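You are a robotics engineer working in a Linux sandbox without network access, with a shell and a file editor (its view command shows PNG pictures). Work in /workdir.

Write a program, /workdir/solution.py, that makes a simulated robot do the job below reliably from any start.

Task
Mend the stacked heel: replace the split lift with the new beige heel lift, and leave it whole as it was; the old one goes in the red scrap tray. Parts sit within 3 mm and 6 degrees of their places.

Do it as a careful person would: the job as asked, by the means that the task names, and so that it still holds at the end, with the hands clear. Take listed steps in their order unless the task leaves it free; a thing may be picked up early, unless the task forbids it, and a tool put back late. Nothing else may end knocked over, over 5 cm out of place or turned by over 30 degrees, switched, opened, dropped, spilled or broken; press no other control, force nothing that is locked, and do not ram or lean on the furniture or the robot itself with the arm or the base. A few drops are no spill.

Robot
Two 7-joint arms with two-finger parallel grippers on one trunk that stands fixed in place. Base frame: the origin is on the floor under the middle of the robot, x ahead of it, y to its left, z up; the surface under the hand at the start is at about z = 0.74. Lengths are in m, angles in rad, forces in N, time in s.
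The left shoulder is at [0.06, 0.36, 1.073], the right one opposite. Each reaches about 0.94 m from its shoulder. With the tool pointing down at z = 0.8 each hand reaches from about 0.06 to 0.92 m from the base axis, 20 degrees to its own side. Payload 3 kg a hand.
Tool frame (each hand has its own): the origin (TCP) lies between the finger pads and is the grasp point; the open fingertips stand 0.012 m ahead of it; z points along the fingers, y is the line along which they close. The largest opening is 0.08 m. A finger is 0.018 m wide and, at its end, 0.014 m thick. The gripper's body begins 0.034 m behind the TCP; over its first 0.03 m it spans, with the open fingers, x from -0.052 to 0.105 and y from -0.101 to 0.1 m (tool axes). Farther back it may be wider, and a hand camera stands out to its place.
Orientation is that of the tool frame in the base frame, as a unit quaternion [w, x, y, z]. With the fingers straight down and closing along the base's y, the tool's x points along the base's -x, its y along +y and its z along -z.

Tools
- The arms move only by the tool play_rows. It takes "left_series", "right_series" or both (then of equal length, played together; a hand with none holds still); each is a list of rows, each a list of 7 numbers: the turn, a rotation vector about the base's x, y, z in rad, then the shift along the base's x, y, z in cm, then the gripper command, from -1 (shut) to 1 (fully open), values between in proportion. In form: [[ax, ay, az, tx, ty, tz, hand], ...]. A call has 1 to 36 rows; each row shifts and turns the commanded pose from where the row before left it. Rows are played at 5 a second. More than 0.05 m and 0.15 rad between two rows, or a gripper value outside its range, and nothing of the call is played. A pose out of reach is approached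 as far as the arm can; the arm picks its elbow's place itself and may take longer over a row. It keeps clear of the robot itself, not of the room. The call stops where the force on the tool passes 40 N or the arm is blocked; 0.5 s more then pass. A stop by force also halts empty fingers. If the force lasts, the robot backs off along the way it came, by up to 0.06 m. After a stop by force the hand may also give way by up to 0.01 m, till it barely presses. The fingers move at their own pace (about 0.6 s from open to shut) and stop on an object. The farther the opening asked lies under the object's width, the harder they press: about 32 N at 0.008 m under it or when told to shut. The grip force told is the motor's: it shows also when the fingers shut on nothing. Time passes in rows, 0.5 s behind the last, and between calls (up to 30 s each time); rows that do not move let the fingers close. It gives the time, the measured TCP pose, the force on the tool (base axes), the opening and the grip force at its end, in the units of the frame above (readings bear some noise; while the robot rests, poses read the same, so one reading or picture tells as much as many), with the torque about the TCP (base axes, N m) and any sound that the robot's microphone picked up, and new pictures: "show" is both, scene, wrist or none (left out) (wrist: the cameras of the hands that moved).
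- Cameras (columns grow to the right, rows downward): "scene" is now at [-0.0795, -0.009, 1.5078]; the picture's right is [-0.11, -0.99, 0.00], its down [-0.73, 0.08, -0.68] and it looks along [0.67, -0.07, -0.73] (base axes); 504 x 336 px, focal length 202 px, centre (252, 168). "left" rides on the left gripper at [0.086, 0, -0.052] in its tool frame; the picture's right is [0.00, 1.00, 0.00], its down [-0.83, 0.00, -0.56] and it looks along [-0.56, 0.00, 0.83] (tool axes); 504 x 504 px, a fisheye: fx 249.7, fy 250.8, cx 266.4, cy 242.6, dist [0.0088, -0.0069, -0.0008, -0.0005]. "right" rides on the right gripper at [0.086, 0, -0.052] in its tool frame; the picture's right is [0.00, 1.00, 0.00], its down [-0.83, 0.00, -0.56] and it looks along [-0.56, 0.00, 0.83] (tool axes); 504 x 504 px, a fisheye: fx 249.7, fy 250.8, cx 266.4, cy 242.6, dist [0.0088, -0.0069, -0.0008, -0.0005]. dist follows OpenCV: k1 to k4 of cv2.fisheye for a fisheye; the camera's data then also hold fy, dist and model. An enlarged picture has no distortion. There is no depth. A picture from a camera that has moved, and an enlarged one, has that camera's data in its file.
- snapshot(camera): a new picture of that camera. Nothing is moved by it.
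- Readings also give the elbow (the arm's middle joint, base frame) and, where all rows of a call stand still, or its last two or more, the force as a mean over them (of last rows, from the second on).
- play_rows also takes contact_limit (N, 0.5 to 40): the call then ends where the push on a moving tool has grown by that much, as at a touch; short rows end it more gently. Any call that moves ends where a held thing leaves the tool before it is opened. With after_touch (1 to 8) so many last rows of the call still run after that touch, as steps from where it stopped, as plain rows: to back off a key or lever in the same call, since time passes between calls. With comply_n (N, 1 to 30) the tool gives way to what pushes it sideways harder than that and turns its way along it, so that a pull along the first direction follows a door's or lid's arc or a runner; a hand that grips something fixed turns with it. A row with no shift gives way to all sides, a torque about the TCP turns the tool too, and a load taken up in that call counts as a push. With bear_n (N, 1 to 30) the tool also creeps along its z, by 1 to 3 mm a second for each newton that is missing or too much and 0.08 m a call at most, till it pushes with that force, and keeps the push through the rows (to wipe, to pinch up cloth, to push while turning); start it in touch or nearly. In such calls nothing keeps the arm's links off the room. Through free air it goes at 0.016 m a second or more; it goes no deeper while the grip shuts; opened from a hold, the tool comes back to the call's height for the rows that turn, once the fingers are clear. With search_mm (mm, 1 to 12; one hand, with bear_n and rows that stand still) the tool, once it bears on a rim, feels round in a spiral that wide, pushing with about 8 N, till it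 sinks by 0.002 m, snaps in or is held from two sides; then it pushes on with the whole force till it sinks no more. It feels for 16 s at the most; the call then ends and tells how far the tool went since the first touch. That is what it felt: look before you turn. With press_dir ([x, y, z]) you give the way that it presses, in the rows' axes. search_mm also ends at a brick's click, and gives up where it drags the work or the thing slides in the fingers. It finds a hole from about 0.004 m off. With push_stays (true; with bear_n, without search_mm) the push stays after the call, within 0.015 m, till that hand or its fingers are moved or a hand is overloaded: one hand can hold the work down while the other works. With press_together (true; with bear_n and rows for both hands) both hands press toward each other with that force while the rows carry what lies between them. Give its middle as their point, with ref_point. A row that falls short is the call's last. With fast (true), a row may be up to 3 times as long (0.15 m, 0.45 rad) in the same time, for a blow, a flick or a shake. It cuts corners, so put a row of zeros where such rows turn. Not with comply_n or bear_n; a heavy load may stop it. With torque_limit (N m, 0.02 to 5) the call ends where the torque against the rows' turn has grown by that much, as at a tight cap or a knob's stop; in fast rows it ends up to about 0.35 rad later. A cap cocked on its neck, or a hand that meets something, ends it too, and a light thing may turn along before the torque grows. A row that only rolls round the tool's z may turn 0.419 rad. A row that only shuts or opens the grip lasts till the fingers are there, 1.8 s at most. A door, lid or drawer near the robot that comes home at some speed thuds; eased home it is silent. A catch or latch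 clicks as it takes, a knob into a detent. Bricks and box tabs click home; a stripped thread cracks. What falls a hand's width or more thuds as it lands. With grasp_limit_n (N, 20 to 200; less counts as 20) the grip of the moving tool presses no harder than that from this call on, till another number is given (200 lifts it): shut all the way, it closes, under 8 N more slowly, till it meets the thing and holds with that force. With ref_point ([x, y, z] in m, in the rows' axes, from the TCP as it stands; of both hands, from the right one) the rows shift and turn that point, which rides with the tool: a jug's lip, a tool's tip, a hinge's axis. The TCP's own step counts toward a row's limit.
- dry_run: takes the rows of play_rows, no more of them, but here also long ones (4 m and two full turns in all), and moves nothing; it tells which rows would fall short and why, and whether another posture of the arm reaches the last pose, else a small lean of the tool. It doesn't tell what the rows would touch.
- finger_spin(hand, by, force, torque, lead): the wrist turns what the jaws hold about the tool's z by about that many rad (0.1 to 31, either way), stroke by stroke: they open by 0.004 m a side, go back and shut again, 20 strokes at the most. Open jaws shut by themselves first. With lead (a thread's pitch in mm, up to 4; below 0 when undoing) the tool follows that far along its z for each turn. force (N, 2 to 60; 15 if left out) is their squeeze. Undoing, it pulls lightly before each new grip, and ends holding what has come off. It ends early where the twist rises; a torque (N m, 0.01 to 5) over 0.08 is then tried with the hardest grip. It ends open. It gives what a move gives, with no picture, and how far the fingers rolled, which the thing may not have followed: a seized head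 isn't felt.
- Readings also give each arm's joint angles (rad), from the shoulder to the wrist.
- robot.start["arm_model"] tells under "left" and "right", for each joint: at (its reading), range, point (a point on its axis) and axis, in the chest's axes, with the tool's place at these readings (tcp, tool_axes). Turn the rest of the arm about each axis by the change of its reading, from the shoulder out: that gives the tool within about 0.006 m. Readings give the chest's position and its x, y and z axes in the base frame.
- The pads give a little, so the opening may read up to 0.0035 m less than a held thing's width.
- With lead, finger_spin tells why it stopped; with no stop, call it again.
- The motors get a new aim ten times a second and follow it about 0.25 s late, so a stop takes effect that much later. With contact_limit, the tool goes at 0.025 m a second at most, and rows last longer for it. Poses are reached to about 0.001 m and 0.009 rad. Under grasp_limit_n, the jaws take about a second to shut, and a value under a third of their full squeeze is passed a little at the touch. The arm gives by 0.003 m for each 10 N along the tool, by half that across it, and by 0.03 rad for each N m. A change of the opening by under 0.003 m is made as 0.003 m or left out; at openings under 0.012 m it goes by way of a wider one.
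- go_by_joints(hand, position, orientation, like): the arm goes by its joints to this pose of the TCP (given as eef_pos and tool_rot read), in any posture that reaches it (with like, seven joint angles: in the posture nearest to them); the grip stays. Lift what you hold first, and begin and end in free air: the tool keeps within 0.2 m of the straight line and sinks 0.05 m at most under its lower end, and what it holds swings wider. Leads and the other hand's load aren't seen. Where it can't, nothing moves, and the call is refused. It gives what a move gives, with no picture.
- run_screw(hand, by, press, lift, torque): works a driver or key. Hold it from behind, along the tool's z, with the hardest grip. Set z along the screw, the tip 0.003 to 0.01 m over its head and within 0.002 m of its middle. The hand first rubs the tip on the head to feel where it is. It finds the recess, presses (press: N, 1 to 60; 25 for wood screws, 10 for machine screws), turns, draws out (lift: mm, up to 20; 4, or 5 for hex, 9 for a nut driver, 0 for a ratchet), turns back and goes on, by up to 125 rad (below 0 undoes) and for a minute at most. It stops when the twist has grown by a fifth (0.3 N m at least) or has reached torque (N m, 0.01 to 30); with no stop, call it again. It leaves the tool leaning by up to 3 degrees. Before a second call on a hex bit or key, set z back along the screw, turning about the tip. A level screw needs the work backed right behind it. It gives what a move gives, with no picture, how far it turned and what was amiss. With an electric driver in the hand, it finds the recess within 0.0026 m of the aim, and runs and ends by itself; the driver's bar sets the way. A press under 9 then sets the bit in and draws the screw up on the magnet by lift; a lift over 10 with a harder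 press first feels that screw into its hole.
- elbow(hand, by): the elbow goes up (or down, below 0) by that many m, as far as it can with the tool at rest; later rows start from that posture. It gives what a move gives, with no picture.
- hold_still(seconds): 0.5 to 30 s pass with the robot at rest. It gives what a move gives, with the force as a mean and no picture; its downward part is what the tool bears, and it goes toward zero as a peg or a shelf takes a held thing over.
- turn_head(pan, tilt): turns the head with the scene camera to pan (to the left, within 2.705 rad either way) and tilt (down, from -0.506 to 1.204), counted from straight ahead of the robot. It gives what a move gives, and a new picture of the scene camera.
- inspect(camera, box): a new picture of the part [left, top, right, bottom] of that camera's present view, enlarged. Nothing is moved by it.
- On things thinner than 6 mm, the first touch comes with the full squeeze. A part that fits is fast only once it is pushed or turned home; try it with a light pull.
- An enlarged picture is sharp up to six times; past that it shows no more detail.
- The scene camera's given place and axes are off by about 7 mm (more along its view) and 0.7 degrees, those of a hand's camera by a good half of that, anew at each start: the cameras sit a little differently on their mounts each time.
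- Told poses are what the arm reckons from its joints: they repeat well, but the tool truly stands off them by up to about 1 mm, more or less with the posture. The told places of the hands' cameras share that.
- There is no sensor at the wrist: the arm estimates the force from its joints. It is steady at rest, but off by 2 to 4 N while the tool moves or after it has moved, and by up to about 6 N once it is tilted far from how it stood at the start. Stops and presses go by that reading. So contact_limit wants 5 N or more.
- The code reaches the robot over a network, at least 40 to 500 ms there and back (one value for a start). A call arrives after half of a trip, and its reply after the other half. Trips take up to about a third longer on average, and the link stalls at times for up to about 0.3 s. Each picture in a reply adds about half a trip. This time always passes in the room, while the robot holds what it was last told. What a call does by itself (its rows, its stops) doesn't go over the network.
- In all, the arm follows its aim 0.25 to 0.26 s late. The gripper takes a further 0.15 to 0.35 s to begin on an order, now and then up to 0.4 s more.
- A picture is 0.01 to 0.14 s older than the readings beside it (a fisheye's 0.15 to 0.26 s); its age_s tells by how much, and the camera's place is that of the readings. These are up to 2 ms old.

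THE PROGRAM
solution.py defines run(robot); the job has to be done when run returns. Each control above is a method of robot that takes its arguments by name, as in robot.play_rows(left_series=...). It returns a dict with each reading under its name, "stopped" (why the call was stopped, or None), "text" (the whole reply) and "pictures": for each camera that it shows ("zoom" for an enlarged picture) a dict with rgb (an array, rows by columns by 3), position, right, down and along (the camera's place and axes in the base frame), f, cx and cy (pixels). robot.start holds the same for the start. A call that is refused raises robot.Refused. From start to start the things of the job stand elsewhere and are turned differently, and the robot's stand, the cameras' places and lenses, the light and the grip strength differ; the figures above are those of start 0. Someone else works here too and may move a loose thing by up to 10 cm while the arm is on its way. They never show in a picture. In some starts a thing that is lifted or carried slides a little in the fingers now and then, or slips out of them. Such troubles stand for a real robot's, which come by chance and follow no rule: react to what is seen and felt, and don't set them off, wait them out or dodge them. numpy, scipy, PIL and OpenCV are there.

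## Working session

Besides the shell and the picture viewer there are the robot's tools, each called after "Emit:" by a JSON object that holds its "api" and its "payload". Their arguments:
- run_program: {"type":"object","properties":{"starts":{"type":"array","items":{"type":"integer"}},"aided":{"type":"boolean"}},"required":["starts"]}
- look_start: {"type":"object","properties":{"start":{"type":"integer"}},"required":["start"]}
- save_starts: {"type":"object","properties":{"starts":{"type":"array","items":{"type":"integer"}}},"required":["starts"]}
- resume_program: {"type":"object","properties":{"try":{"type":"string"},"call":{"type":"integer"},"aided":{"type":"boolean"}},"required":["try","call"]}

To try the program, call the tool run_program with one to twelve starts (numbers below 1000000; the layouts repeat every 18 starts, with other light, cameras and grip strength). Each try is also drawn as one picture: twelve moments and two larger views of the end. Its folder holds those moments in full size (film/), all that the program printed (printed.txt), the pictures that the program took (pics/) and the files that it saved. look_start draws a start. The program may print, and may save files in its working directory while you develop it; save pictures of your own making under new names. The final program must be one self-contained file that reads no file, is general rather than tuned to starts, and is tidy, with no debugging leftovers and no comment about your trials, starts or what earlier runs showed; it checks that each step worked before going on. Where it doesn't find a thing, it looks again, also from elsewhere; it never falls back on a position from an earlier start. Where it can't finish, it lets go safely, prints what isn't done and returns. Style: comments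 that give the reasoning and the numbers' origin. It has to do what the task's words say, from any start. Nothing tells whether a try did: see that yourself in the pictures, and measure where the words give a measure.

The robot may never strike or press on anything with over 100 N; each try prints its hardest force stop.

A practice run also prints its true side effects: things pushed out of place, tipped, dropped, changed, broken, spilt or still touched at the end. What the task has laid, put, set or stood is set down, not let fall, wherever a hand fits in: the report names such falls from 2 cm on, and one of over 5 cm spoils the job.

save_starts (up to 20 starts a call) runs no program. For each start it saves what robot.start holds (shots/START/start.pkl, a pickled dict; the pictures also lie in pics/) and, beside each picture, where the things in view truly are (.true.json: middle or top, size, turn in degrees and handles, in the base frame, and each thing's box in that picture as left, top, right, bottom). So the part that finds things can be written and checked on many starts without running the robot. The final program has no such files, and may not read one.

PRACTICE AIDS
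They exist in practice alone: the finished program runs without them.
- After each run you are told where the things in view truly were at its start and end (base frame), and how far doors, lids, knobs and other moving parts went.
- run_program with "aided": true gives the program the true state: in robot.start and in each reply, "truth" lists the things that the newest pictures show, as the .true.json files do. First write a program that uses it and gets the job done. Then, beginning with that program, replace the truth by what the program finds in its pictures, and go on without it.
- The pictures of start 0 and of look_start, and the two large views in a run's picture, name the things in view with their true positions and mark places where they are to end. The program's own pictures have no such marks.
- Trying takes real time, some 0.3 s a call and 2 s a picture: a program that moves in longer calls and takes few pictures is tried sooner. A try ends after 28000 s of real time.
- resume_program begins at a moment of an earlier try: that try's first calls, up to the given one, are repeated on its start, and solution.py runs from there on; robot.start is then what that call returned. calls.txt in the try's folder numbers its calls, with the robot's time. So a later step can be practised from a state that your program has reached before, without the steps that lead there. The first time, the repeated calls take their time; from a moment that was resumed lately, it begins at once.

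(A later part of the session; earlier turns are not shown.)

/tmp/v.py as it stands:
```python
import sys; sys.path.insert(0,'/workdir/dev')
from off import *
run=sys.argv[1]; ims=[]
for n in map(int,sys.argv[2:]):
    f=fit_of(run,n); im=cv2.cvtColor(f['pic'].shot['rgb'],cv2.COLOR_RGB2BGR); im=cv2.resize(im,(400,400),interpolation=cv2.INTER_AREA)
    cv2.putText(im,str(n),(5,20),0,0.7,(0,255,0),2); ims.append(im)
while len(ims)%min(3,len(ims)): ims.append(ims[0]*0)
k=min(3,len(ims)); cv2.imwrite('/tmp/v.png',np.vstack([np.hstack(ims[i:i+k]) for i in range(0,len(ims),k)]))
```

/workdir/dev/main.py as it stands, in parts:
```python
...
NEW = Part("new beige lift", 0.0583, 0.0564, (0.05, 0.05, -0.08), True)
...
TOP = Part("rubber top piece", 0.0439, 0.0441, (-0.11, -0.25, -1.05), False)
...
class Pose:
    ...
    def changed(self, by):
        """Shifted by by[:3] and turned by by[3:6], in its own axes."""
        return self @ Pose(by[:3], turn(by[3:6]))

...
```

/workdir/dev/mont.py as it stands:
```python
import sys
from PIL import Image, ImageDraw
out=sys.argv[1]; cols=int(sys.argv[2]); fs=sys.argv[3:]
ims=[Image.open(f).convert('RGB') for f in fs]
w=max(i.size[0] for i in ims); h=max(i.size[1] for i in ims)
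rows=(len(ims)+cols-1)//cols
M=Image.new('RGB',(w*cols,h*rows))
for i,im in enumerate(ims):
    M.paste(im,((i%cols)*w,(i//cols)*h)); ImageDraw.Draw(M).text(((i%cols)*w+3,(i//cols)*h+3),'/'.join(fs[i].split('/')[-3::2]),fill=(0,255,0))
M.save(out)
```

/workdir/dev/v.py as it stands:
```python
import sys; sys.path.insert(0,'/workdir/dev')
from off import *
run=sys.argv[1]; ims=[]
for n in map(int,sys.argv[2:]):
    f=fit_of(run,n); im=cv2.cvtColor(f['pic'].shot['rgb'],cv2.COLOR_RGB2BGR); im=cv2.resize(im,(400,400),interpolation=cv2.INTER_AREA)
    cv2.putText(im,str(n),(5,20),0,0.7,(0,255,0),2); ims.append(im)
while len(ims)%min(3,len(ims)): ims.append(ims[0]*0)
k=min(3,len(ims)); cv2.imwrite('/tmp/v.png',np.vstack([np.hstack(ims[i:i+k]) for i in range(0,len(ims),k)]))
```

Emit:
{"api": "run_program", "payload": {"starts": [18,19,20,21,22,23], "aided": true}}

```text
start 18: the program ran to its end; ended at 709 s after 385 calls; force stops 0; side effects: none; picture: runs/030_start18/film.png
truly, at the start (base frame, m): heel lift middle [0.542, 0.104, 0.744], turned 50.0 degrees; heel lift middle [0.57, 0.02, 0.852], turned 0.0 degrees; heel lift middle [0.57, 0.02, 0.86], turned 0.0 degrees; heel lift middle [0.57, 0.02, 0.868], turned 0.0 degrees; rubber top piece middle [0.57, 0.02, 0.876], turned 0.0 degrees; split lift middle [0.57, 0.02, 0.844], turned 0.0 degrees; red scrap tray top [0.79, -0.13, 0.744], turned 0.0 degrees; heel leaflet middle [0.574, 0.298, 0.873], turned 11.0 degrees; scrap tray middle [0.79, -0.13, 0.755], turned 0.0 degrees
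truly, at the end (base frame, m): heel lift middle [0.57, 0.02, 0.844], turned 0.0 degrees; heel lift middle [0.57, 0.02, 0.852], turned 0.0 degrees; heel lift middle [0.57, 0.021, 0.86], turned 0.0 degrees; heel lift middle [0.57, 0.021, 0.868], turned 0.0 degrees; rubber top piece middle [0.57, 0.02, 0.876], turned 0.0 degrees; split lift middle [0.783, -0.122, 0.748], turned -58.0 degrees; red scrap tray top [0.791, -0.13, 0.744], turned 0.0 degrees; heel leaflet middle [0.574, 0.298, 0.873], turned 11.0 degrees; scrap tray middle [0.791, -0.13, 0.755], turned 0.0 degrees
The rubber top piece slipped out of the fingers.
The red lift slipped out of the fingers.
The cream lift slipped out of the fingers.
The split lift slipped out of the fingers.
The new beige lift slipped out of the fingers.
The brown lift slipped out of the fingers.
The cream lift slipped out of the fingers.
The heel is mended and the split lift lies in the scrap tray.

start 19: the program ran to its end; ended at 356 s after 183 calls; force stops 2, the hardest at 57 N; side effects: hr third on the floor; picture: runs/030_start19/film.png
truly, at the start (base frame, m): heel lift middle [0.474, -0.152, 0.744], turned 30.0 degrees; heel lift middle [0.57, -0.08, 0.852], turned 0.0 degrees; heel lift middle [0.57, -0.08, 0.86], turned 0.0 degrees; heel lift middle [0.57, -0.08, 0.868], turned 0.0 degrees; rubber top piece middle [0.57, -0.08, 0.876], turned 0.0 degrees; split lift middle [0.57, -0.08, 0.844], turned 0.0 degrees; red scrap tray top [0.79, -0.23, 0.744], turned 0.0 degrees; heel leaflet middle [0.586, 0.127, 0.873], turned -10.0 degrees
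truly, at the end (base frame, m): heel lift middle [0.474, -0.152, 0.744], turned 30.0 degrees; heel lift middle [0.57, -0.08, 0.852], turned 1.0 degrees; heel lift middle [0.458, -0.02, 0.004], turned 92.0 degrees; heel lift middle [0.381, -0.073, 0.744], turned 0.0 degrees; rubber top piece middle [0.575, -0.269, 0.744], turned -1.0 degrees; split lift middle [0.57, -0.08, 0.844], turned 0.0 degrees; red scrap tray top [0.79, -0.23, 0.744], turned 0.0 degrees; heel leaflet middle [0.586, 0.127, 0.873], turned -10.0 degrees; scrap tray middle [0.79, -0.23, 0.755], turned 0.0 degrees
The cream lift slipped out of the fingers.
The cream lift isn't where it was.
The cream lift slipped out of the fingers.
Stopped: the cream lift wasn't found. Not done: the heel isn't taken apart; the split lift isn't in the tray; the heel isn't rebuilt with the new lift; the top piece isn't pressed home.

start 20: the program ran to its end; ended at 947 s after 558 calls; force stops 0; side effects: none; picture: runs/030_start20/film.png
truly, at the start (base frame, m): heel lift middle [0.643, -0.066, 0.744], turned -154.0 degrees; heel lift middle [0.62, 0.02, 0.852], turned 0.0 degrees; heel lift middle [0.62, 0.02, 0.86], turned 0.0 degrees; heel lift middle [0.62, 0.02, 0.868], turned 0.0 degrees; rubber top piece middle [0.62, 0.02, 0.876], turned 0.0 degrees; split lift middle [0.62, 0.02, 0.844], turned 0.0 degrees; red scrap tray top [0.84, -0.13, 0.744], turned 0.0 degrees; heel leaflet middle [0.595, 0.251, 0.873], turned -16.0 degrees
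truly, at the end (base frame, m): heel lift middle [0.621, 0.021, 0.844], turned 0.0 degrees; heel lift middle [0.466, 0.005, 0.749], turned 167.0 degrees; heel lift middle [0.521, -0.158, 0.744], turned 0.0 degrees; heel lift middle [0.461, -0.082, 0.744], turned 0.0 degrees; rubber top piece middle [0.43, 0.026, 0.744], turned 0.0 degrees; split lift middle [0.842, -0.129, 0.748], turned 77.0 degrees; red scrap tray top [0.84, -0.13, 0.744], turned 0.0 degrees; heel leaflet middle [0.595, 0.251, 0.873], turned -16.0 degrees; scrap tray middle [0.84, -0.13, 0.755], turned 0.0 degrees
The red lift slipped out of the fingers.
The cream lift slipped out of the fingers.
The brown lift slipped out of the fingers.
The split lift slipped out of the fingers.
The new beige lift slipped out of the fingers.
The brown lift slipped out of the fingers.
Stopped: the brown lift couldn't be brought to its place. Not done: the heel isn't rebuilt with the new lift; the top piece isn't pressed home.

start 21: the program ran to its end; ended at 486 s after 250 calls; force stops 0; side effects: none; picture: runs/030_start21/film.png
truly, at the start (base frame, m): heel lift middle [0.478, -0.02, 0.744], turned -114.0 degrees; heel lift middle [0.57, 0.02, 0.852], turned 0.0 degrees; heel lift middle [0.57, 0.02, 0.86], turned 0.0 degrees; heel lift middle [0.57, 0.02, 0.868], turned 0.0 degrees; rubber top piece middle [0.57, 0.02, 0.876], turned 0.0 degrees; split lift middle [0.57, 0.02, 0.844], turned 0.0 degrees; red scrap tray top [0.79, -0.13, 0.744], turned 0.0 degrees; heel leaflet middle [0.595, 0.212, 0.873], turned 3.0 degrees
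truly, at the end (base frame, m): heel lift middle [0.57, 0.02, 0.844], turned 1.0 degrees; heel lift middle [0.564, 0.085, 0.753], turned -14.0 degrees; heel lift middle [0.38, 0.041, 0.744], turned 90.0 degrees; heel lift middle [0.485, -0.154, 0.744], turned 0.0 degrees; rubber top piece middle [0.575, -0.169, 0.744], turned 0.0 degrees; split lift middle [0.792, -0.129, 0.748], turned -12.0 degrees; red scrap tray top [0.79, -0.13, 0.744], turned 0.0 degrees; heel leaflet middle [0.595, 0.212, 0.873], turned 3.0 degrees; scrap tray middle [0.79, -0.13, 0.755], turned 0.0 degrees
The rubber top piece slipped out of the fingers.
The cream lift slipped out of the fingers.
The split lift slipped out of the fingers.
The split lift slipped out of the fingers.
The new beige lift slipped out of the fingers.
The brown lift slipped out of the fingers.
The brown lift isn't where it was.
Stopped: there is no room to take the brown lift. Not done: the heel isn't rebuilt with the new lift; the top piece isn't pressed home.

start 22: the program ran to its end; ended at 724 s after 385 calls; force stops 0; side effects: none; picture: runs/030_start22/film.png
truly, at the start (base frame, m): heel lift middle [0.505, 0.011, 0.744], turned -20.0 degrees; heel lift middle [0.62, 0.07, 0.852], turned 0.0 degrees; heel lift middle [0.62, 0.07, 0.86], turned 0.0 degrees; heel lift middle [0.62, 0.07, 0.868], turned 0.0 degrees; rubber top piece middle [0.62, 0.07, 0.876], turned 0.0 degrees; split lift middle [0.62, 0.07, 0.844], turned 0.0 degrees; red scrap tray top [0.84, -0.08, 0.744], turned 0.0 degrees; heel leaflet middle [0.706, 0.334, 0.873], turned -12.0 degrees
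truly, at the end (base frame, m): heel lift middle [0.62, 0.07, 0.844], turned 0.0 degrees; heel lift middle [0.62, 0.07, 0.852], turned 0.0 degrees; heel lift middle [0.62, 0.07, 0.86], turned 0.0 degrees; heel lift middle [0.62, 0.07, 0.868], turned 0.0 degrees; rubber top piece middle [0.62, 0.07, 0.876], turned 1.0 degrees; split lift middle [0.858, -0.08, 0.748], turned 83.0 degrees; red scrap tray top [0.836, -0.078, 0.744], turned 0.0 degrees; heel leaflet middle [0.706, 0.334, 0.873], turned -12.0 degrees; scrap tray middle [0.836, -0.078, 0.755], turned 0.0 degrees
The rubber top piece slipped out of the fingers.
The red lift slipped out of the fingers.
The cream lift slipped out of the fingers.
The brown lift slipped out of the fingers.
The split lift slipped out of the fingers.
The new beige lift slipped out of the fingers.
The cream lift slipped out of the fingers.
The red lift slipped out of the fingers.
The rubber top piece slipped out of the fingers.
The heel is mended and the split lift lies in the scrap tray.

start 23: the program ran to its end; ended at 1379 s after 584 calls; force stops 1, the hardest at 40 N; side effects: none; picture: runs/030_start23/film.png
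truly, at the start (base frame, m): heel lift middle [0.467, -0.049, 0.744], turned 123.0 degrees; heel lift middle [0.57, 0.02, 0.852], turned 0.0 degrees; heel lift middle [0.57, 0.02, 0.86], turned 0.0 degrees; heel lift middle [0.57, 0.02, 0.868], turned 0.0 degrees; rubber top piece middle [0.57, 0.02, 0.876], turned 0.0 degrees; split lift middle [0.57, 0.02, 0.844], turned 0.0 degrees; red scrap tray top [0.79, -0.13, 0.744], turned 0.0 degrees; heel leaflet middle [0.515, 0.233, 0.873], turned 10.0 degrees
truly, at the end (base frame, m): heel lift middle [0.571, 0.02, 0.844], turned 0.0 degrees; heel lift middle [0.571, 0.021, 0.852], turned 0.0 degrees; heel lift middle [0.571, 0.02, 0.86], turned 0.0 degrees; heel lift middle [0.57, 0.02, 0.868], turned 0.0 degrees; rubber top piece middle [0.57, 0.02, 0.876], turned 0.0 degrees; split lift middle [0.79, -0.129, 0.748], turned -57.0 degrees; red scrap tray top [0.79, -0.13, 0.744], turned 0.0 degrees; heel leaflet middle [0.515, 0.233, 0.873], turned 10.0 degrees; scrap tray middle [0.79, -0.13, 0.755], turned 0.0 degrees
The rubber top piece slipped out of the fingers.
The red lift slipped out of the fingers.
The cream lift slipped out of the fingers.
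The split lift slipped out of the fingers.
The brown lift slipped out of the fingers.
The cream lift slipped out of the fingers.
The top piece lies upside down; turning it over.
The rubber top piece slipped out of the fingers.
The rubber top piece isn't where it was.
The top piece lies upside down; turning it over.
The heel is mended and the split lift lies in the scrap tray.
```

```bash
cd /workdir; cat > dev/lg2.sh <<'EOF'
#!/bin/bash
# lg2.sh RUNDIR from to : terse log
sed -n "$2,$3p" /workdir/runs/$1/log.txt | grep -vE "^ *([<>](spot_plates|find_border|find_tray|looks_like|parking_place|overlook|way_into|tray_place|look_in_hand)|>(measure|plan_grasp|close_on|set_down)|dry every|<measure)" | sed 's/J \[[^]]*\]//; s/ J  */ /; s/  */ /g; s/{.contact_limit.: 6}/CL/; s/STOP stopped in row \([0-9]*\) (right hand): the force on the tool changed.*/touch\1/; s/true tilt/tt/; s/ tint.*//; s/STOP stopped in row/STOP/; s/(right hand)://; s/; the commanded.*//; s/ t[0-9]*\.[0-9] r / /; s/rubber top piece/TOP/; s/new beige lift/NEW/; s/ lift//; s/0\.\([0-9]\{3\}\)[0-9]/.\1/g' | cut -c1-${4:-140}
EOF
chmod +x dev/lg2.sh; n=$(grep -n "DROP" runs/030_start19/log.txt | head -1 | cut -d: -f1); dev/lg2.sh 030_start19 $n $((n+125))
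```

```text
DROP ('cream', 4) row 1 of 13 at [-0.024 -0.05 0.164]
 #70 4 T(.520 -.178 .902 y-0 t0) w.060 F [-1.3, 0.3, 0.6] thud 
 #71 1 T(.520 -.179 .902 y-0 t0) w.000 F [-0.9, 0.8, 0.6] thud 
PRINT The cream slipped out of the fingers.
 >recover cream
 #72 6 T(.521 -.179 .932 y-0 t0) w.000 F [-1.1, 1.0, -0.7] 
 >search cream [ .520 -.179 .902]
 #73 1 T(.521 -.178 .932 y-0 t0) w.080 F [-1.1, 1.0, -0.6] 
 #74 5 T(.560 -.179 .980 y0 t0) w.080 F [0.4, 0.3, -0.5] 
 FIT012 cream 1 ['ASKEW'] P(.516 -.028 .870 y-113.2 t15.5) q0.47 err [ 59.3 -8.9 862.5] yaw 154.8 tt 0
 >pick_up cream
 <plan_grasp G(T(.000 .000 .006 y90 t0) o0.064)
 #78 1 T(.560 -.179 .980 y0 t0) w.063 F [0.5, 0.4, -0.5] 
 #79 8 T(.503 -.022 .918 y-23 t15) w.063 F [0.9, -0.3, 0.6] 
 FIT013 cream 1 ['ASKEW'] P(.518 -.026 .869 y-120.9 t36.0) q0.58 err [ 58.7 -5.3 862.4] yaw 147.1 tt 0
 >pick_up cream
 <plan_grasp G(T(.000 .001 .007 y90 t11) o0.064)
 #82 1 T(.504 -.022 .919 y-23 t15) w.063 F [1.0, -0.4, 0.8] 
 #83 9 T(.536 -.043 .917 y-31 t25) w.063 F [-0.9, -0.7, -0.5] 
 FIT014 cream 1 ['ASKEW'] P(.517 -.033 .868 y-139.4 t82.0) q0.76 err [ 59.4 -9.3 864.3] yaw 128.6 tt 0
 >pick_up cream
 <plan_grasp G(T(.000 .001 .009 y90 t23) o0.064)
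 #86 1 T(.536 -.043 .917 y-31 t25) w.063 F [-0.9, -0.9, -0.5] 
 #87 14 T(.510 -.082 .888 y-60 t65) w.063 F [-1.7, -1.0, 3.2] 
 FIT015 cream 1 ['ASKEW'] T(.517 -.036 .868 y-45 t58) q0.81 err [ 60.1 -13.6 866.9] yaw 111.6 tt 0
 >pick_up cream
 <plan_grasp G(T(-.000 -.003 .009 y-90 t34) o0.064)
 #90 1 T(.510 -.082 .888 y-60 t65) w.063 F [-1.7, -0.9, 3.3] 
 #91 30 P(.492 -.084 .863 y32.3 t87.6) w.063 F [-1.0, -3.6, 3.6] 
 FIT016 cream 1 ['ASKEW'] T(.520 -.057 .868 y-34 t49) q0.11 err [ 62.9 -34.7 866.9] yaw 96.0 tt 0
PRINT The cream isn't where it was.
 >search cream [ .517 -.036 .868]
 #93 1 P(.492 -.084 .863 y32.3 t87.6) w.080 F [-1.0, -3.6, 3.6] 
 #94 27 T(.557 -.037 .981 y-0 t0) w.080 F [-0.3, 0.5, 0.0] 
 #96 14 T(.520 .004 .980 y86 t0) w.080 F [1.0, -0.3, -0.2] 
 FIT017 cream 1 ['ASKEW'] P(.564 -.079 .867 y-0.9 t2.5) q0.74 err [106.9 -59.5 860. ] yaw -92.9 tt 0
 >pick_up cream
 <plan_grasp G(T(.000 .000 .006 y0 t0) o0.063)
 #100 1 T(.520 .004 .980 y86 t0) w.063 F [1.0, -0.4, -0.2] 
 #101 15 T(.565 -.078 .919 y-1 t2) w.063 F [0.8, 1.3, 0.1] 
 FIT018 cream 1 ['ASKEW'] P(.557 -.078 .866 y1.3 t7.4) q0.66 err [100.2 -58. 858.6] yaw -90.7 tt 0
 #103 7 T(.554 -.079 .889 y1 t7) w.063 F [-0.4, 0.0, 0.7] 
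 #104 11 CL T(.556 -.078 .871 y1 t8) w.063 F [-0.4, 0.7, 1.0] 
 #105 1 T(.557 -.080 .871 y1 t8) w.003 F [-0.1, -3.3, 1.1] 
 #106 1 T(.557 -.080 .871 y1 t8) w.063 F [-0.3, 0.4, 0.3] 
 <close_on False
 #107 7 T(.551 -.077 .917 y1 t7) w.063 F [-0.7, 1.3, -0.3] 
 >pick_up cream
 <plan_grasp G(T(.000 .000 .006 y0 t0) o0.063)
 #109 1 T(.551 -.077 .917 y1 t7) w.063 F [-0.6, 1.2, -0.3] 
 #110 3 T(.551 -.079 .917 y1 t8) w.063 F [-0.2, 1.7, -0.7] 
 FIT019 cream 1 ['ASKEW'] P(.556 -.078 .859 y-2.9 t19.4) q0.70 err [100. -58.6 851.9] yaw -94.9 tt 0
 #112 7 T(.549 -.077 .880 y-3 t19) w.063 F [0.3, 1.0, 1.5] 
 #113 12 CL T(.553 -.078 .865 y-3 t20) w.063 F [0.4, 0.4, 1.9] 
 #114 1 T(.554 -.079 .870 y-3 t19) w.003 F [0.2, 2.1, 0.1] STOP 1  the force on the tool passed its limit at 57 N (the readings are from aft
 #115 1 T(.554 -.079 .870 y-3 t19) w.063 F [0.0, 1.3, -0.5] 
```

```bash
cd /workdir; n=$(grep -n "DROP ('brown lift', 2" runs/030_start20/log.txt | head -1 | cut -d: -f1); dev/lg2.sh 030_start20 $n $((n+62)); echo ======; n=$(grep -n "DROP ('brown lift', 2" runs/030_start21/log.txt | head -1 | cut -d: -f1); dev/lg2.sh 030_start21 $n $((n+90))
```

```text
DROP ('brown', 2) row 8 of 14 at [-0.06 0.036 0.163]
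 #215 11 T(.599 .032 .903 y7 t0) w.064 F [-1.4, -0.7, 0.9] thud 
 #216 1 T(.599 .032 .902 y7 t0) w.000 F [-1.6, -0.3, 1.0] 
PRINT The brown slipped out of the fingers.
 >recover brown
 #217 6 T(.599 .032 .933 y7 t0) w.000 F [-1.2, -0.4, 0.4] 
 >is_seated brown
 #218 1 T(.599 .032 .933 y7 t0) w.079 F [-1.2, -0.3, 0.4] 
 #219 3 T(.610 .020 .910 y0 t0) w.079 F [-0.3, 1.2, -0.2] 
 FIT034 brown 1 [] P(.614 .020 .853 y0.2 t0.2) q0.82 err [148.3 15.1 100.9] yaw -166.8 tt 169
 <is_seated False
 >search brown [.599 .032 .902]
 #221 1 T(.610 .020 .910 y0 t0) w.079 F [-0.3, 1.1, -0.2] 
 #222 5 T(.639 .031 .979 y-0 t0) w.079 F [-0.2, -2.2, 0.7] 
 FIT035 brown 1 ['ASKEW'] P(.612 .021 .868 y-1.1 t4.1) q0.52 err [146.1 16. 115.7] yaw -168.1 tt 169
 >pick_up brown
 <plan_grasp G(T(.000 .000 .006 y0 t0) o0.067)
 #226 1 T(.639 .032 .979 y-0 t0) w.066 F [-0.6, -2.4, 1.0] 
 #227 5 T(.615 .023 .920 y-1 t4) w.066 F [-1.8, 0.1, 1.8] 
 FIT036 brown 1 ['ASKEW'] P(.614 .020 .855 y0.3 t0.4) q0.87 err [148.2 15.6 102.7] yaw -166.7 tt 169
 #229 8 T(.613 .020 .876 y0 t0) w.066 F [1.3, -2.0, 2.1] 
 #230 12 CL T(.613 .020 .862 y0 t0) w.066 F [-0.7, -0.1, 1.2] 
 #231 1 T(.613 .020 .861 y0 t0) w.004 F [-0.7, 0.0, 1.4] 
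 #232 1 T(.613 .020 .861 y0 t0) w.067 F [-0.8, -0.3, 1.4] 
 <close_on False
 #233 7 T(.613 .020 .907 y0 t0) w.067 F [1.0, 0.1, 0.6] 
 >pick_up brown
 <plan_grasp G(T(.000 .000 .006 y0 t0) o0.067)
 #235 1 T(.613 .020 .906 y0 t0) w.067 F [1.0, 0.1, 0.6] 
 #236 3 T(.613 .021 .906 y0 t0) w.067 F [0.6, 0.2, 0.2] 
 FIT037 brown 1 ['ASKEW'] P(.614 .019 .854 y0.1 t0.4) q0.86 err [148. 14.8 101.5] yaw -166.9 tt 169
 #238 6 T(.614 .019 .877 y-0 t0) w.067 F [-0.6, -0.5, 1.2] 
 #239 12 CL T(.613 .019 .860 y0 t0) w.067 F [0.9, -0.8, 3.2] 
 #240 1 T(.613 .020 .860 y0 t1) w.004 F [3.0, 1.4, 1.8] 
 #241 1 T(.614 .019 .860 y0 t1) w.067 F [0.8, -1.7, 1.6] 
 <close_on False
 #242 7 T(.613 .020 .905 y0 t0) w.067 F [-0.1, -0.2, 0.2] 
 >pick_up brown
======
DROP ('brown', 2) row 10 of 13 at [-0. 0. 0.165]
 #211 13 T(.570 .020 .904 y1 t0) w.064 F [1.4, -2.2, -0.2] 
 #212 1 T(.570 .023 .908 y1 t1) w.007 F [1.1, 3.4, 5.3] 
PRINT The brown slipped out of the fingers.
 >recover brown
 #213 6 T(.570 .021 .935 y1 t0) w.006 F [0.6, -0.5, -1.8] 
 >is_seated brown
 #214 1 T(.570 .020 .935 y1 t1) w.079 F [1.3, -1.1, -0.2] thud 
 #215 3 T(.561 .020 .911 y0 t0) w.079 F [1.3, -1.6, 0.9] 
 FIT034 brown 1 [] P(.564 .020 .854 y0.5 t0.2) q0.80 err [ 0.9 -64.5 97.7] yaw 14.5 tt 160
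 <is_seated False
 >search brown [.570 .023 .908]
 #217 1 T(.561 .020 .911 y0 t0) w.079 F [1.3, -1.7, 0.9] 
 #218 5 T(.609 .023 .979 y0 t0) w.079 F [0.7, -0.9, -1.4] 
 FIT035 brown 1 ['FLAT'] P(.566 .086 .747 y-11.9 t0.0) q0.38 err [ 2.9 1.1 -9.2] yaw 2.1 tt 160
 FIT036 brown 1 ['ASKEW'] P(.563 .084 .758 y-11.4 t6.7) q0.43 err [ 0.2 -0.7 1.6] yaw 2.6 tt 160
 FIT037 brown 1 ['ASKEW'] P(.563 .020 .867 y3.7 t9.8) q0.70 err [-1.000e-01 -6.410e+01 1.106e+02] yaw 17.7 tt 160
 #222 14 T(.572 .064 .979 y86 t0) w.079 F [2.1, -1.9, -0.9] 
 FIT038 brown 1 ['ASKEW'] P(.568 .015 .871 y-1.0 t12.9) q0.66 err [ 5.3 -70.2 114.6] yaw 13.0 tt 160
 #225 14 T(.451 -.121 .979 y0 t0) w.079 F [2.3, -1.4, -0.6] 
 FIT039 brown 1 ['FLAT'] P(.571 .093 .747 y1.4 t0.1) q0.43 err [ 7.3 8.4 -9.2] yaw 15.4 tt 160
 FIT040 brown 1 ['ASKEW'] P(.569 .093 .747 y-16.3 t17.8) q0.64 err [ 5.7 7.4 -9.7] yaw -2.3 tt 160
 FIT041 brown 1 ['ASKEW'] P(.526 -.047 .864 y178.4 t45.3) q0.62 err [ -40.5 -132.9 108.2] yaw -167.6 tt 160
 >pick_up brown
 <plan_grasp G(T(-.001 .000 .007 y0 t11) o0.067)
 #230 1 T(.451 -.121 .979 y0 t0) w.067 F [2.2, -1.5, -0.6] 
 #231 31 T(.559 -.045 .906 y178 t34) w.067 F [1.7, -0.2, -1.1] 
 FIT042 brown 1 ['ASKEW'] P(.526 -.051 .867 y-179.9 t5.4) q0.29 err [ -37.9 -136.7 110.4] yaw -165.9 tt 160
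PRINT The brown isn't where it was.
 >search brown [ .526 -.047 .864]
 #233 1 T(.559 -.045 .906 y178 t34) w.079 F [1.6, -0.3, -1.0] 
 #234 31 T(.565 -.048 .980 y0 t0) w.079 F [1.2, -1.5, -0.9] 
```

```bash
cd /workdir; grep -nE "DROP|PRINT|FIT.*top piece 1|passed its limit|>drag|>turn_over|=F|False" runs/030_start23/log.txt | grep -v looks_like | sed 's/J \[[^]]*\]//; s/  */ /g; s/ tint.*//; s/rubber top piece/TOP/; s/true tilt/tt/; s/0\.\([0-9]\{3\}\)[0-9]/.\1/g' | cut -c1-135 | tail -52
```

```text
844: FIT063 TOP 1 ['FLAT'] P(.537 -.023 .747 y75.5 t0.0) q0.66 err [ 0.6 1.1 -12.3] yaw 1.5 tt 180
845: FIT064 TOP 1 ['ASKEW'] P(.536 -.025 .756 y74.5 t1.3) q0.92 err [-0.5 -0.2 -3.7] yaw 0.5 tt 180
849: >drag TOP P(.536 -.025 .756 y74.5 t1.3)
871: FIT065 TOP 1 ['FLAT'] P(.537 -.024 .747 y77.3 t0.0) q0.60 err [ 1. 1.7 -12.3] yaw 0.3 tt 180
872: FIT066 TOP 1 ['ASKEW'] P(.535 -.025 .756 y76.7 t1.2) q0.90 err [-0.1 0.3 -3.6] yaw -0.3 tt 180
876: >drag TOP P(.535 -.025 .756 y76.7 t1.2)
898: FIT067 TOP 1 ['FLAT'] P(.537 -.024 .747 y82.1 t0.0) q0.59 err [ 0.6 1.8 -12.3] yaw 5.1 tt 180
899: FIT068 TOP 1 ['ASKEW'] P(.536 -.025 .756 y76.8 t1.4) q0.94 err [-0.5 0.5 -3.4] yaw -0.2 tt 180
903: >drag TOP P(.536 -.025 .756 y76.8 t1.4)
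925: FIT069 TOP 1 ['FLAT'] P(.537 -.024 .747 y82.5 t0.0) q0.57 err [ 0.9 1.6 -12.3] yaw 5.5 tt 180
926: FIT070 TOP 1 ['ASKEW'] P(.536 -.025 .756 y77.4 t1.2) q0.94 err [-0.4 0.3 -3.6] yaw 0.4 tt 180
930: >drag TOP P(.536 -.025 .756 y77.4 t1.2)
952: FIT071 TOP 1 ['FLAT'] P(.537 -.025 .747 y81.4 t0.0) q0.62 err [ 0.4 1.1 -12.3] yaw 0.4 tt 180
953: FIT072 TOP 1 ['ASKEW'] P(.536 -.027 .757 y80.9 t1.1) q0.95 err [-0.8 -0.3 -3. ] yaw -0.1 tt 180
957: >drag TOP P(.536 -.027 .757 y80.9 t1.1)
979: FIT073 TOP 1 ['FLAT'] P(.537 -.026 .747 y81.1 t0.0) q0.50 err [ 0.7 0.9 -12.3] yaw -2.9 tt 180
980: FIT074 TOP 1 ['ASKEW'] P(.536 -.027 .757 y83.5 t1.1) q0.94 err [-1. -0.4 -3. ] yaw -0.5 tt 180
984: >drag TOP P(.536 -.027 .757 y83.5 t1.1)
1006: FIT075 TOP 1 ['FLAT'] P(.537 -.025 .747 y77.9 t0.0) q0.58 err [ 0.7 1.3 -12.3] yaw -6.1 tt 180
1007: FIT076 TOP 1 ['ASKEW'] P(.536 -.027 .756 y83.6 t1.2) q0.97 err [-0.4 -0.1 -3.1] yaw -0.4 tt 180
1011: >drag TOP P(.536 -.027 .756 y83.6 t1.2)
1033: FIT077 TOP 1 ['FLAT'] P(.538 -.025 .747 y83.3 t0.0) q0.52 err [ 1.3 1.8 -12.3] yaw -1.7 tt 180
1034: FIT078 TOP 1 ['ASKEW'] P(.536 -.026 .756 y85.3 t0.9) q0.94 err [-0.7 0.8 -3.2] yaw 0.3 tt 180
1038: >drag TOP P(.536 -.026 .756 y85.3 t0.9)
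1060: FIT079 TOP 1 ['FLAT'] P(.537 -.024 .747 y85.7 t0.0) q0.66 err [ 0.8 1.6 -12.3] yaw 0.7 tt 180
1061: FIT080 TOP 1 ['ASKEW'] P(.536 -.025 .757 y85.3 t1.1) q0.93 err [-0.3 0.2 -2.9] yaw 0.3 tt 180
1065: >drag TOP P(.536 -.025 .757 y85.3 t1.1)
1087: FIT081 TOP 1 ['FLAT'] P(.538 -.029 .747 y89.7 t0.0) q0.44 err [ 1.4 1.5 -12.3] yaw 2.7 tt 180
1088: FIT082 TOP 1 ['ASKEW'] P(.536 -.030 .757 y87.3 t1.5) q0.97 err [-0.4 0.5 -2.8] yaw 0.3 tt 180
1097: FIT083 TOP 1 ['FLAT'] P(.534 -.031 .747 y88.3 t0.0) q0.34 err [ -2.1 -0.8 -12.3] yaw 1.3 tt 180
1098: FIT084 TOP 1 ['ASKEW'] P(.535 -.030 .759 y87.1 t1.0) q0.99 err [-1.4 0.3 -0.9] yaw 0.1 tt 180
1103: #497 t1174.8 r 1 T(.528 -.029 .775 y177 t42) w.000 F [-0.3, 0.1, 2.1] J STOP stopped in row 1 (right hand): the force on the tool
1105: <close_on False
1114: FIT085 TOP 1 ['FLAT'] P(.538 -.027 .747 y82.1 t0.0) q0.36 err [-12.1 23.7 -7.3] yaw -23.9 tt 162
1115: FIT086 TOP 1 ['ASKEW'] P(.544 -.043 .770 y87.0 t11.1) q0.40 err [-6.5 6.7 15.9] yaw -19.0 tt 162
1116:PRINT The TOP isn't where it was.
1128: FIT087 TOP 1 ['FLAT'] P(.550 -.051 .747 y104.0 t0.0) q0.61 err [-0.3 -0.8 -7.3] yaw -2.0 tt 162
1129: FIT088 TOP 1 ['ASKEW'] P(.550 -.053 .750 y104.5 t17.1) q0.91 err [-0.3 -1. -3.9] yaw -1.5 tt 162
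1138: FIT089 TOP 1 ['FLAT'] P(.548 -.051 .747 y106.4 t0.0) q0.38 err [-2.2 -0.3 -7.3] yaw 0.4 tt 162
1139: FIT090 TOP 1 ['ASKEW'] P(.550 -.052 .753 y104.8 t18.7) q0.93 err [-0.9 0.2 -1.1] yaw -1.2 tt 162
1158: FIT091 TOP 1 ['FLAT'] P(.572 -.169 .747 y0.4 t0.1) q0.96 err [-1.4 0.2 -0.4] yaw 0.4 tt 180
1161: <thread False
1169: FIT092 TOP 1 ['FLAT'] P(.572 -.170 .747 y0.5 t0.1) q0.93 err [-1.4 0. -0.4] yaw 0.5 tt 180
1180: FIT093 TOP 1 ['IN_HAND'] P(.569 .021 .898 y0.3 t0.4) q0.68 err [-0.7 0.4 -0.6] yaw 0.3 tt 180 truehold [-1.2 0.2 -0.4]
1181:PRINT The top piece lies upside down; turning it over.
1182: >turn_over TOP
1213: FIT094 TOP 1 ['FLAT'] P(.392 -.141 .747 y89.7 t0.0) q1.00 err [-0.8 -1. -0.3] yaw -0.3 tt 0
1215: <thread False
1223: FIT095 TOP 1 ['FLAT'] P(.392 -.140 .747 y89.6 t0.0) q0.88 err [-0.6 -0.5 -0.4] yaw -0.4 tt 0
1234: FIT096 TOP 1 ['IN_HAND'] P(.568 .019 .898 y0.1 t0.2) q0.79 err [-0.7 -0.1 -1. ] yaw 0.1 tt 0 truehold [ 0.1 0.2 -0.5]
1243: FIT097 TOP 1 [] P(.569 .020 .879 y-0.0 t0.1) q0.92 err [-0.6 0. -0.2] yaw -0.0 tt 0
1262:PRINT The heel is mended and the split lift lies in the scrap tray.
```

```bash
cd /workdir; dev/lg2.sh 030_start23 846 880 170; dev/lg2.sh 030_start23 1089 1106 170; python3 dev/v.py 030_start23 64 84 90; cp /tmp/v.png /tmp/v1.png; python3 dev/v.py 030_start21 36 40 41; python3 dev/mont.py /tmp/v.png 1 /tmp/v1.png /tmp/v.png
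```

```text
 >pick_up TOP
 >drag TOP P(.536 -.025 .756 y74.5 t1.3)
 >plan_drag TOP P(.536 -.025 .756 y74.5 t1.3)
 <plan_drag (T(.525 -.027 .775 y-165 t40), [-0. -0.06 0. ])
 #393 1 T(.563 -.090 .978 y0 t0) w.000 F [0.6, 0.1, 1.0] 
 #394 34 T(.512 -.042 .799 y-165 t40) w.000 F [1.1, 1.6, 1.3] 
 #395 5 T(.520 -.032 .784 y-165 t40) w.000 F [0.7, 0.4, 0.9] 
 #396 14 CL T(.522 -.030 .778 y-165 t40) w.000 F [0.3, -0.2, 1.3] touch9
 #397 17 {'bear_n': 6, 'press_dir': [0, 0, -1]} T(.521 -.089 .760 y-165 t40) w.000 F [0.7, 1.6, 1.4] 
 >recover TOP
 #398 6 T(.522 -.089 .790 y-165 t40) w.000 F [-0.4, -0.4, -0.3] 
 >search TOP [ .521 -.089 .760]
 #399 1 T(.522 -.089 .790 y-165 t40) w.079 F [-0.4, -0.6, -0.3] 
 #400 34 T(.560 -.089 .979 y0 t1) w.079 F [-0.7, 0.1, -0.3] 
 FIT065 TOP 1 ['FLAT'] P(.537 -.024 .747 y77.3 t0.0) q0.60 err [ 1. 1.7 -12.3] yaw 0.3 tt 180
 FIT066 TOP 1 ['ASKEW'] P(.535 -.025 .756 y76.7 t1.2) q0.90 err [-0.1 0.3 -3.6] yaw -0.3 tt 180
 >pick_up TOP
 >drag TOP P(.535 -.025 .756 y76.7 t1.2)
 >plan_drag TOP P(.535 -.025 .756 y76.7 t1.2)
 <plan_drag (T(.524 -.027 .776 y-165 t40), [-0. -0.06 0. ])
 #404 1 T(.560 -.089 .979 y0 t1) w.000 F [-0.8, 0.2, -0.3] 
 >pick_up TOP
 <plan_grasp G(T(.000 .005 .011 y90 t43) o0.058)
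 #492 1 T(.561 -.090 .979 y0 t0) w.058 F [0.1, 0.6, -1.5] 
 #493 35 T(.500 -.030 .801 y177 t42) w.058 F [0.6, 1.2, 0.5] 
 FIT083 TOP 1 ['FLAT'] P(.534 -.031 .747 y88.3 t0.0) q0.34 err [ -2.1 -0.8 -12.3] yaw 1.3 tt 180
 FIT084 TOP 1 ['ASKEW'] P(.535 -.030 .759 y87.1 t1.0) q0.99 err [-1.4 0.3 -0.9] yaw 0.1 tt 180
 #495 6 T(.520 -.029 .782 y177 t42) w.058 F [0.4, 0.2, 1.3] 
 #496 11 CL T(.530 -.030 .770 y177 t42) w.058 F [-0.1, -0.4, -0.1] 
 #497 1 T(.528 -.029 .775 y177 t42) w.000 F [-0.3, 0.1, 2.1] STOP 1  the force on the tool passed its limit at 40 N (the readings are from after the 
 #498 1 T(.529 -.029 .774 y177 t42) w.058 F [-0.6, 0.3, -0.3] 
 <close_on False
 #499 7 T(.500 -.029 .804 y177 t42) w.058 F [0.2, -0.3, 0.8] 
```

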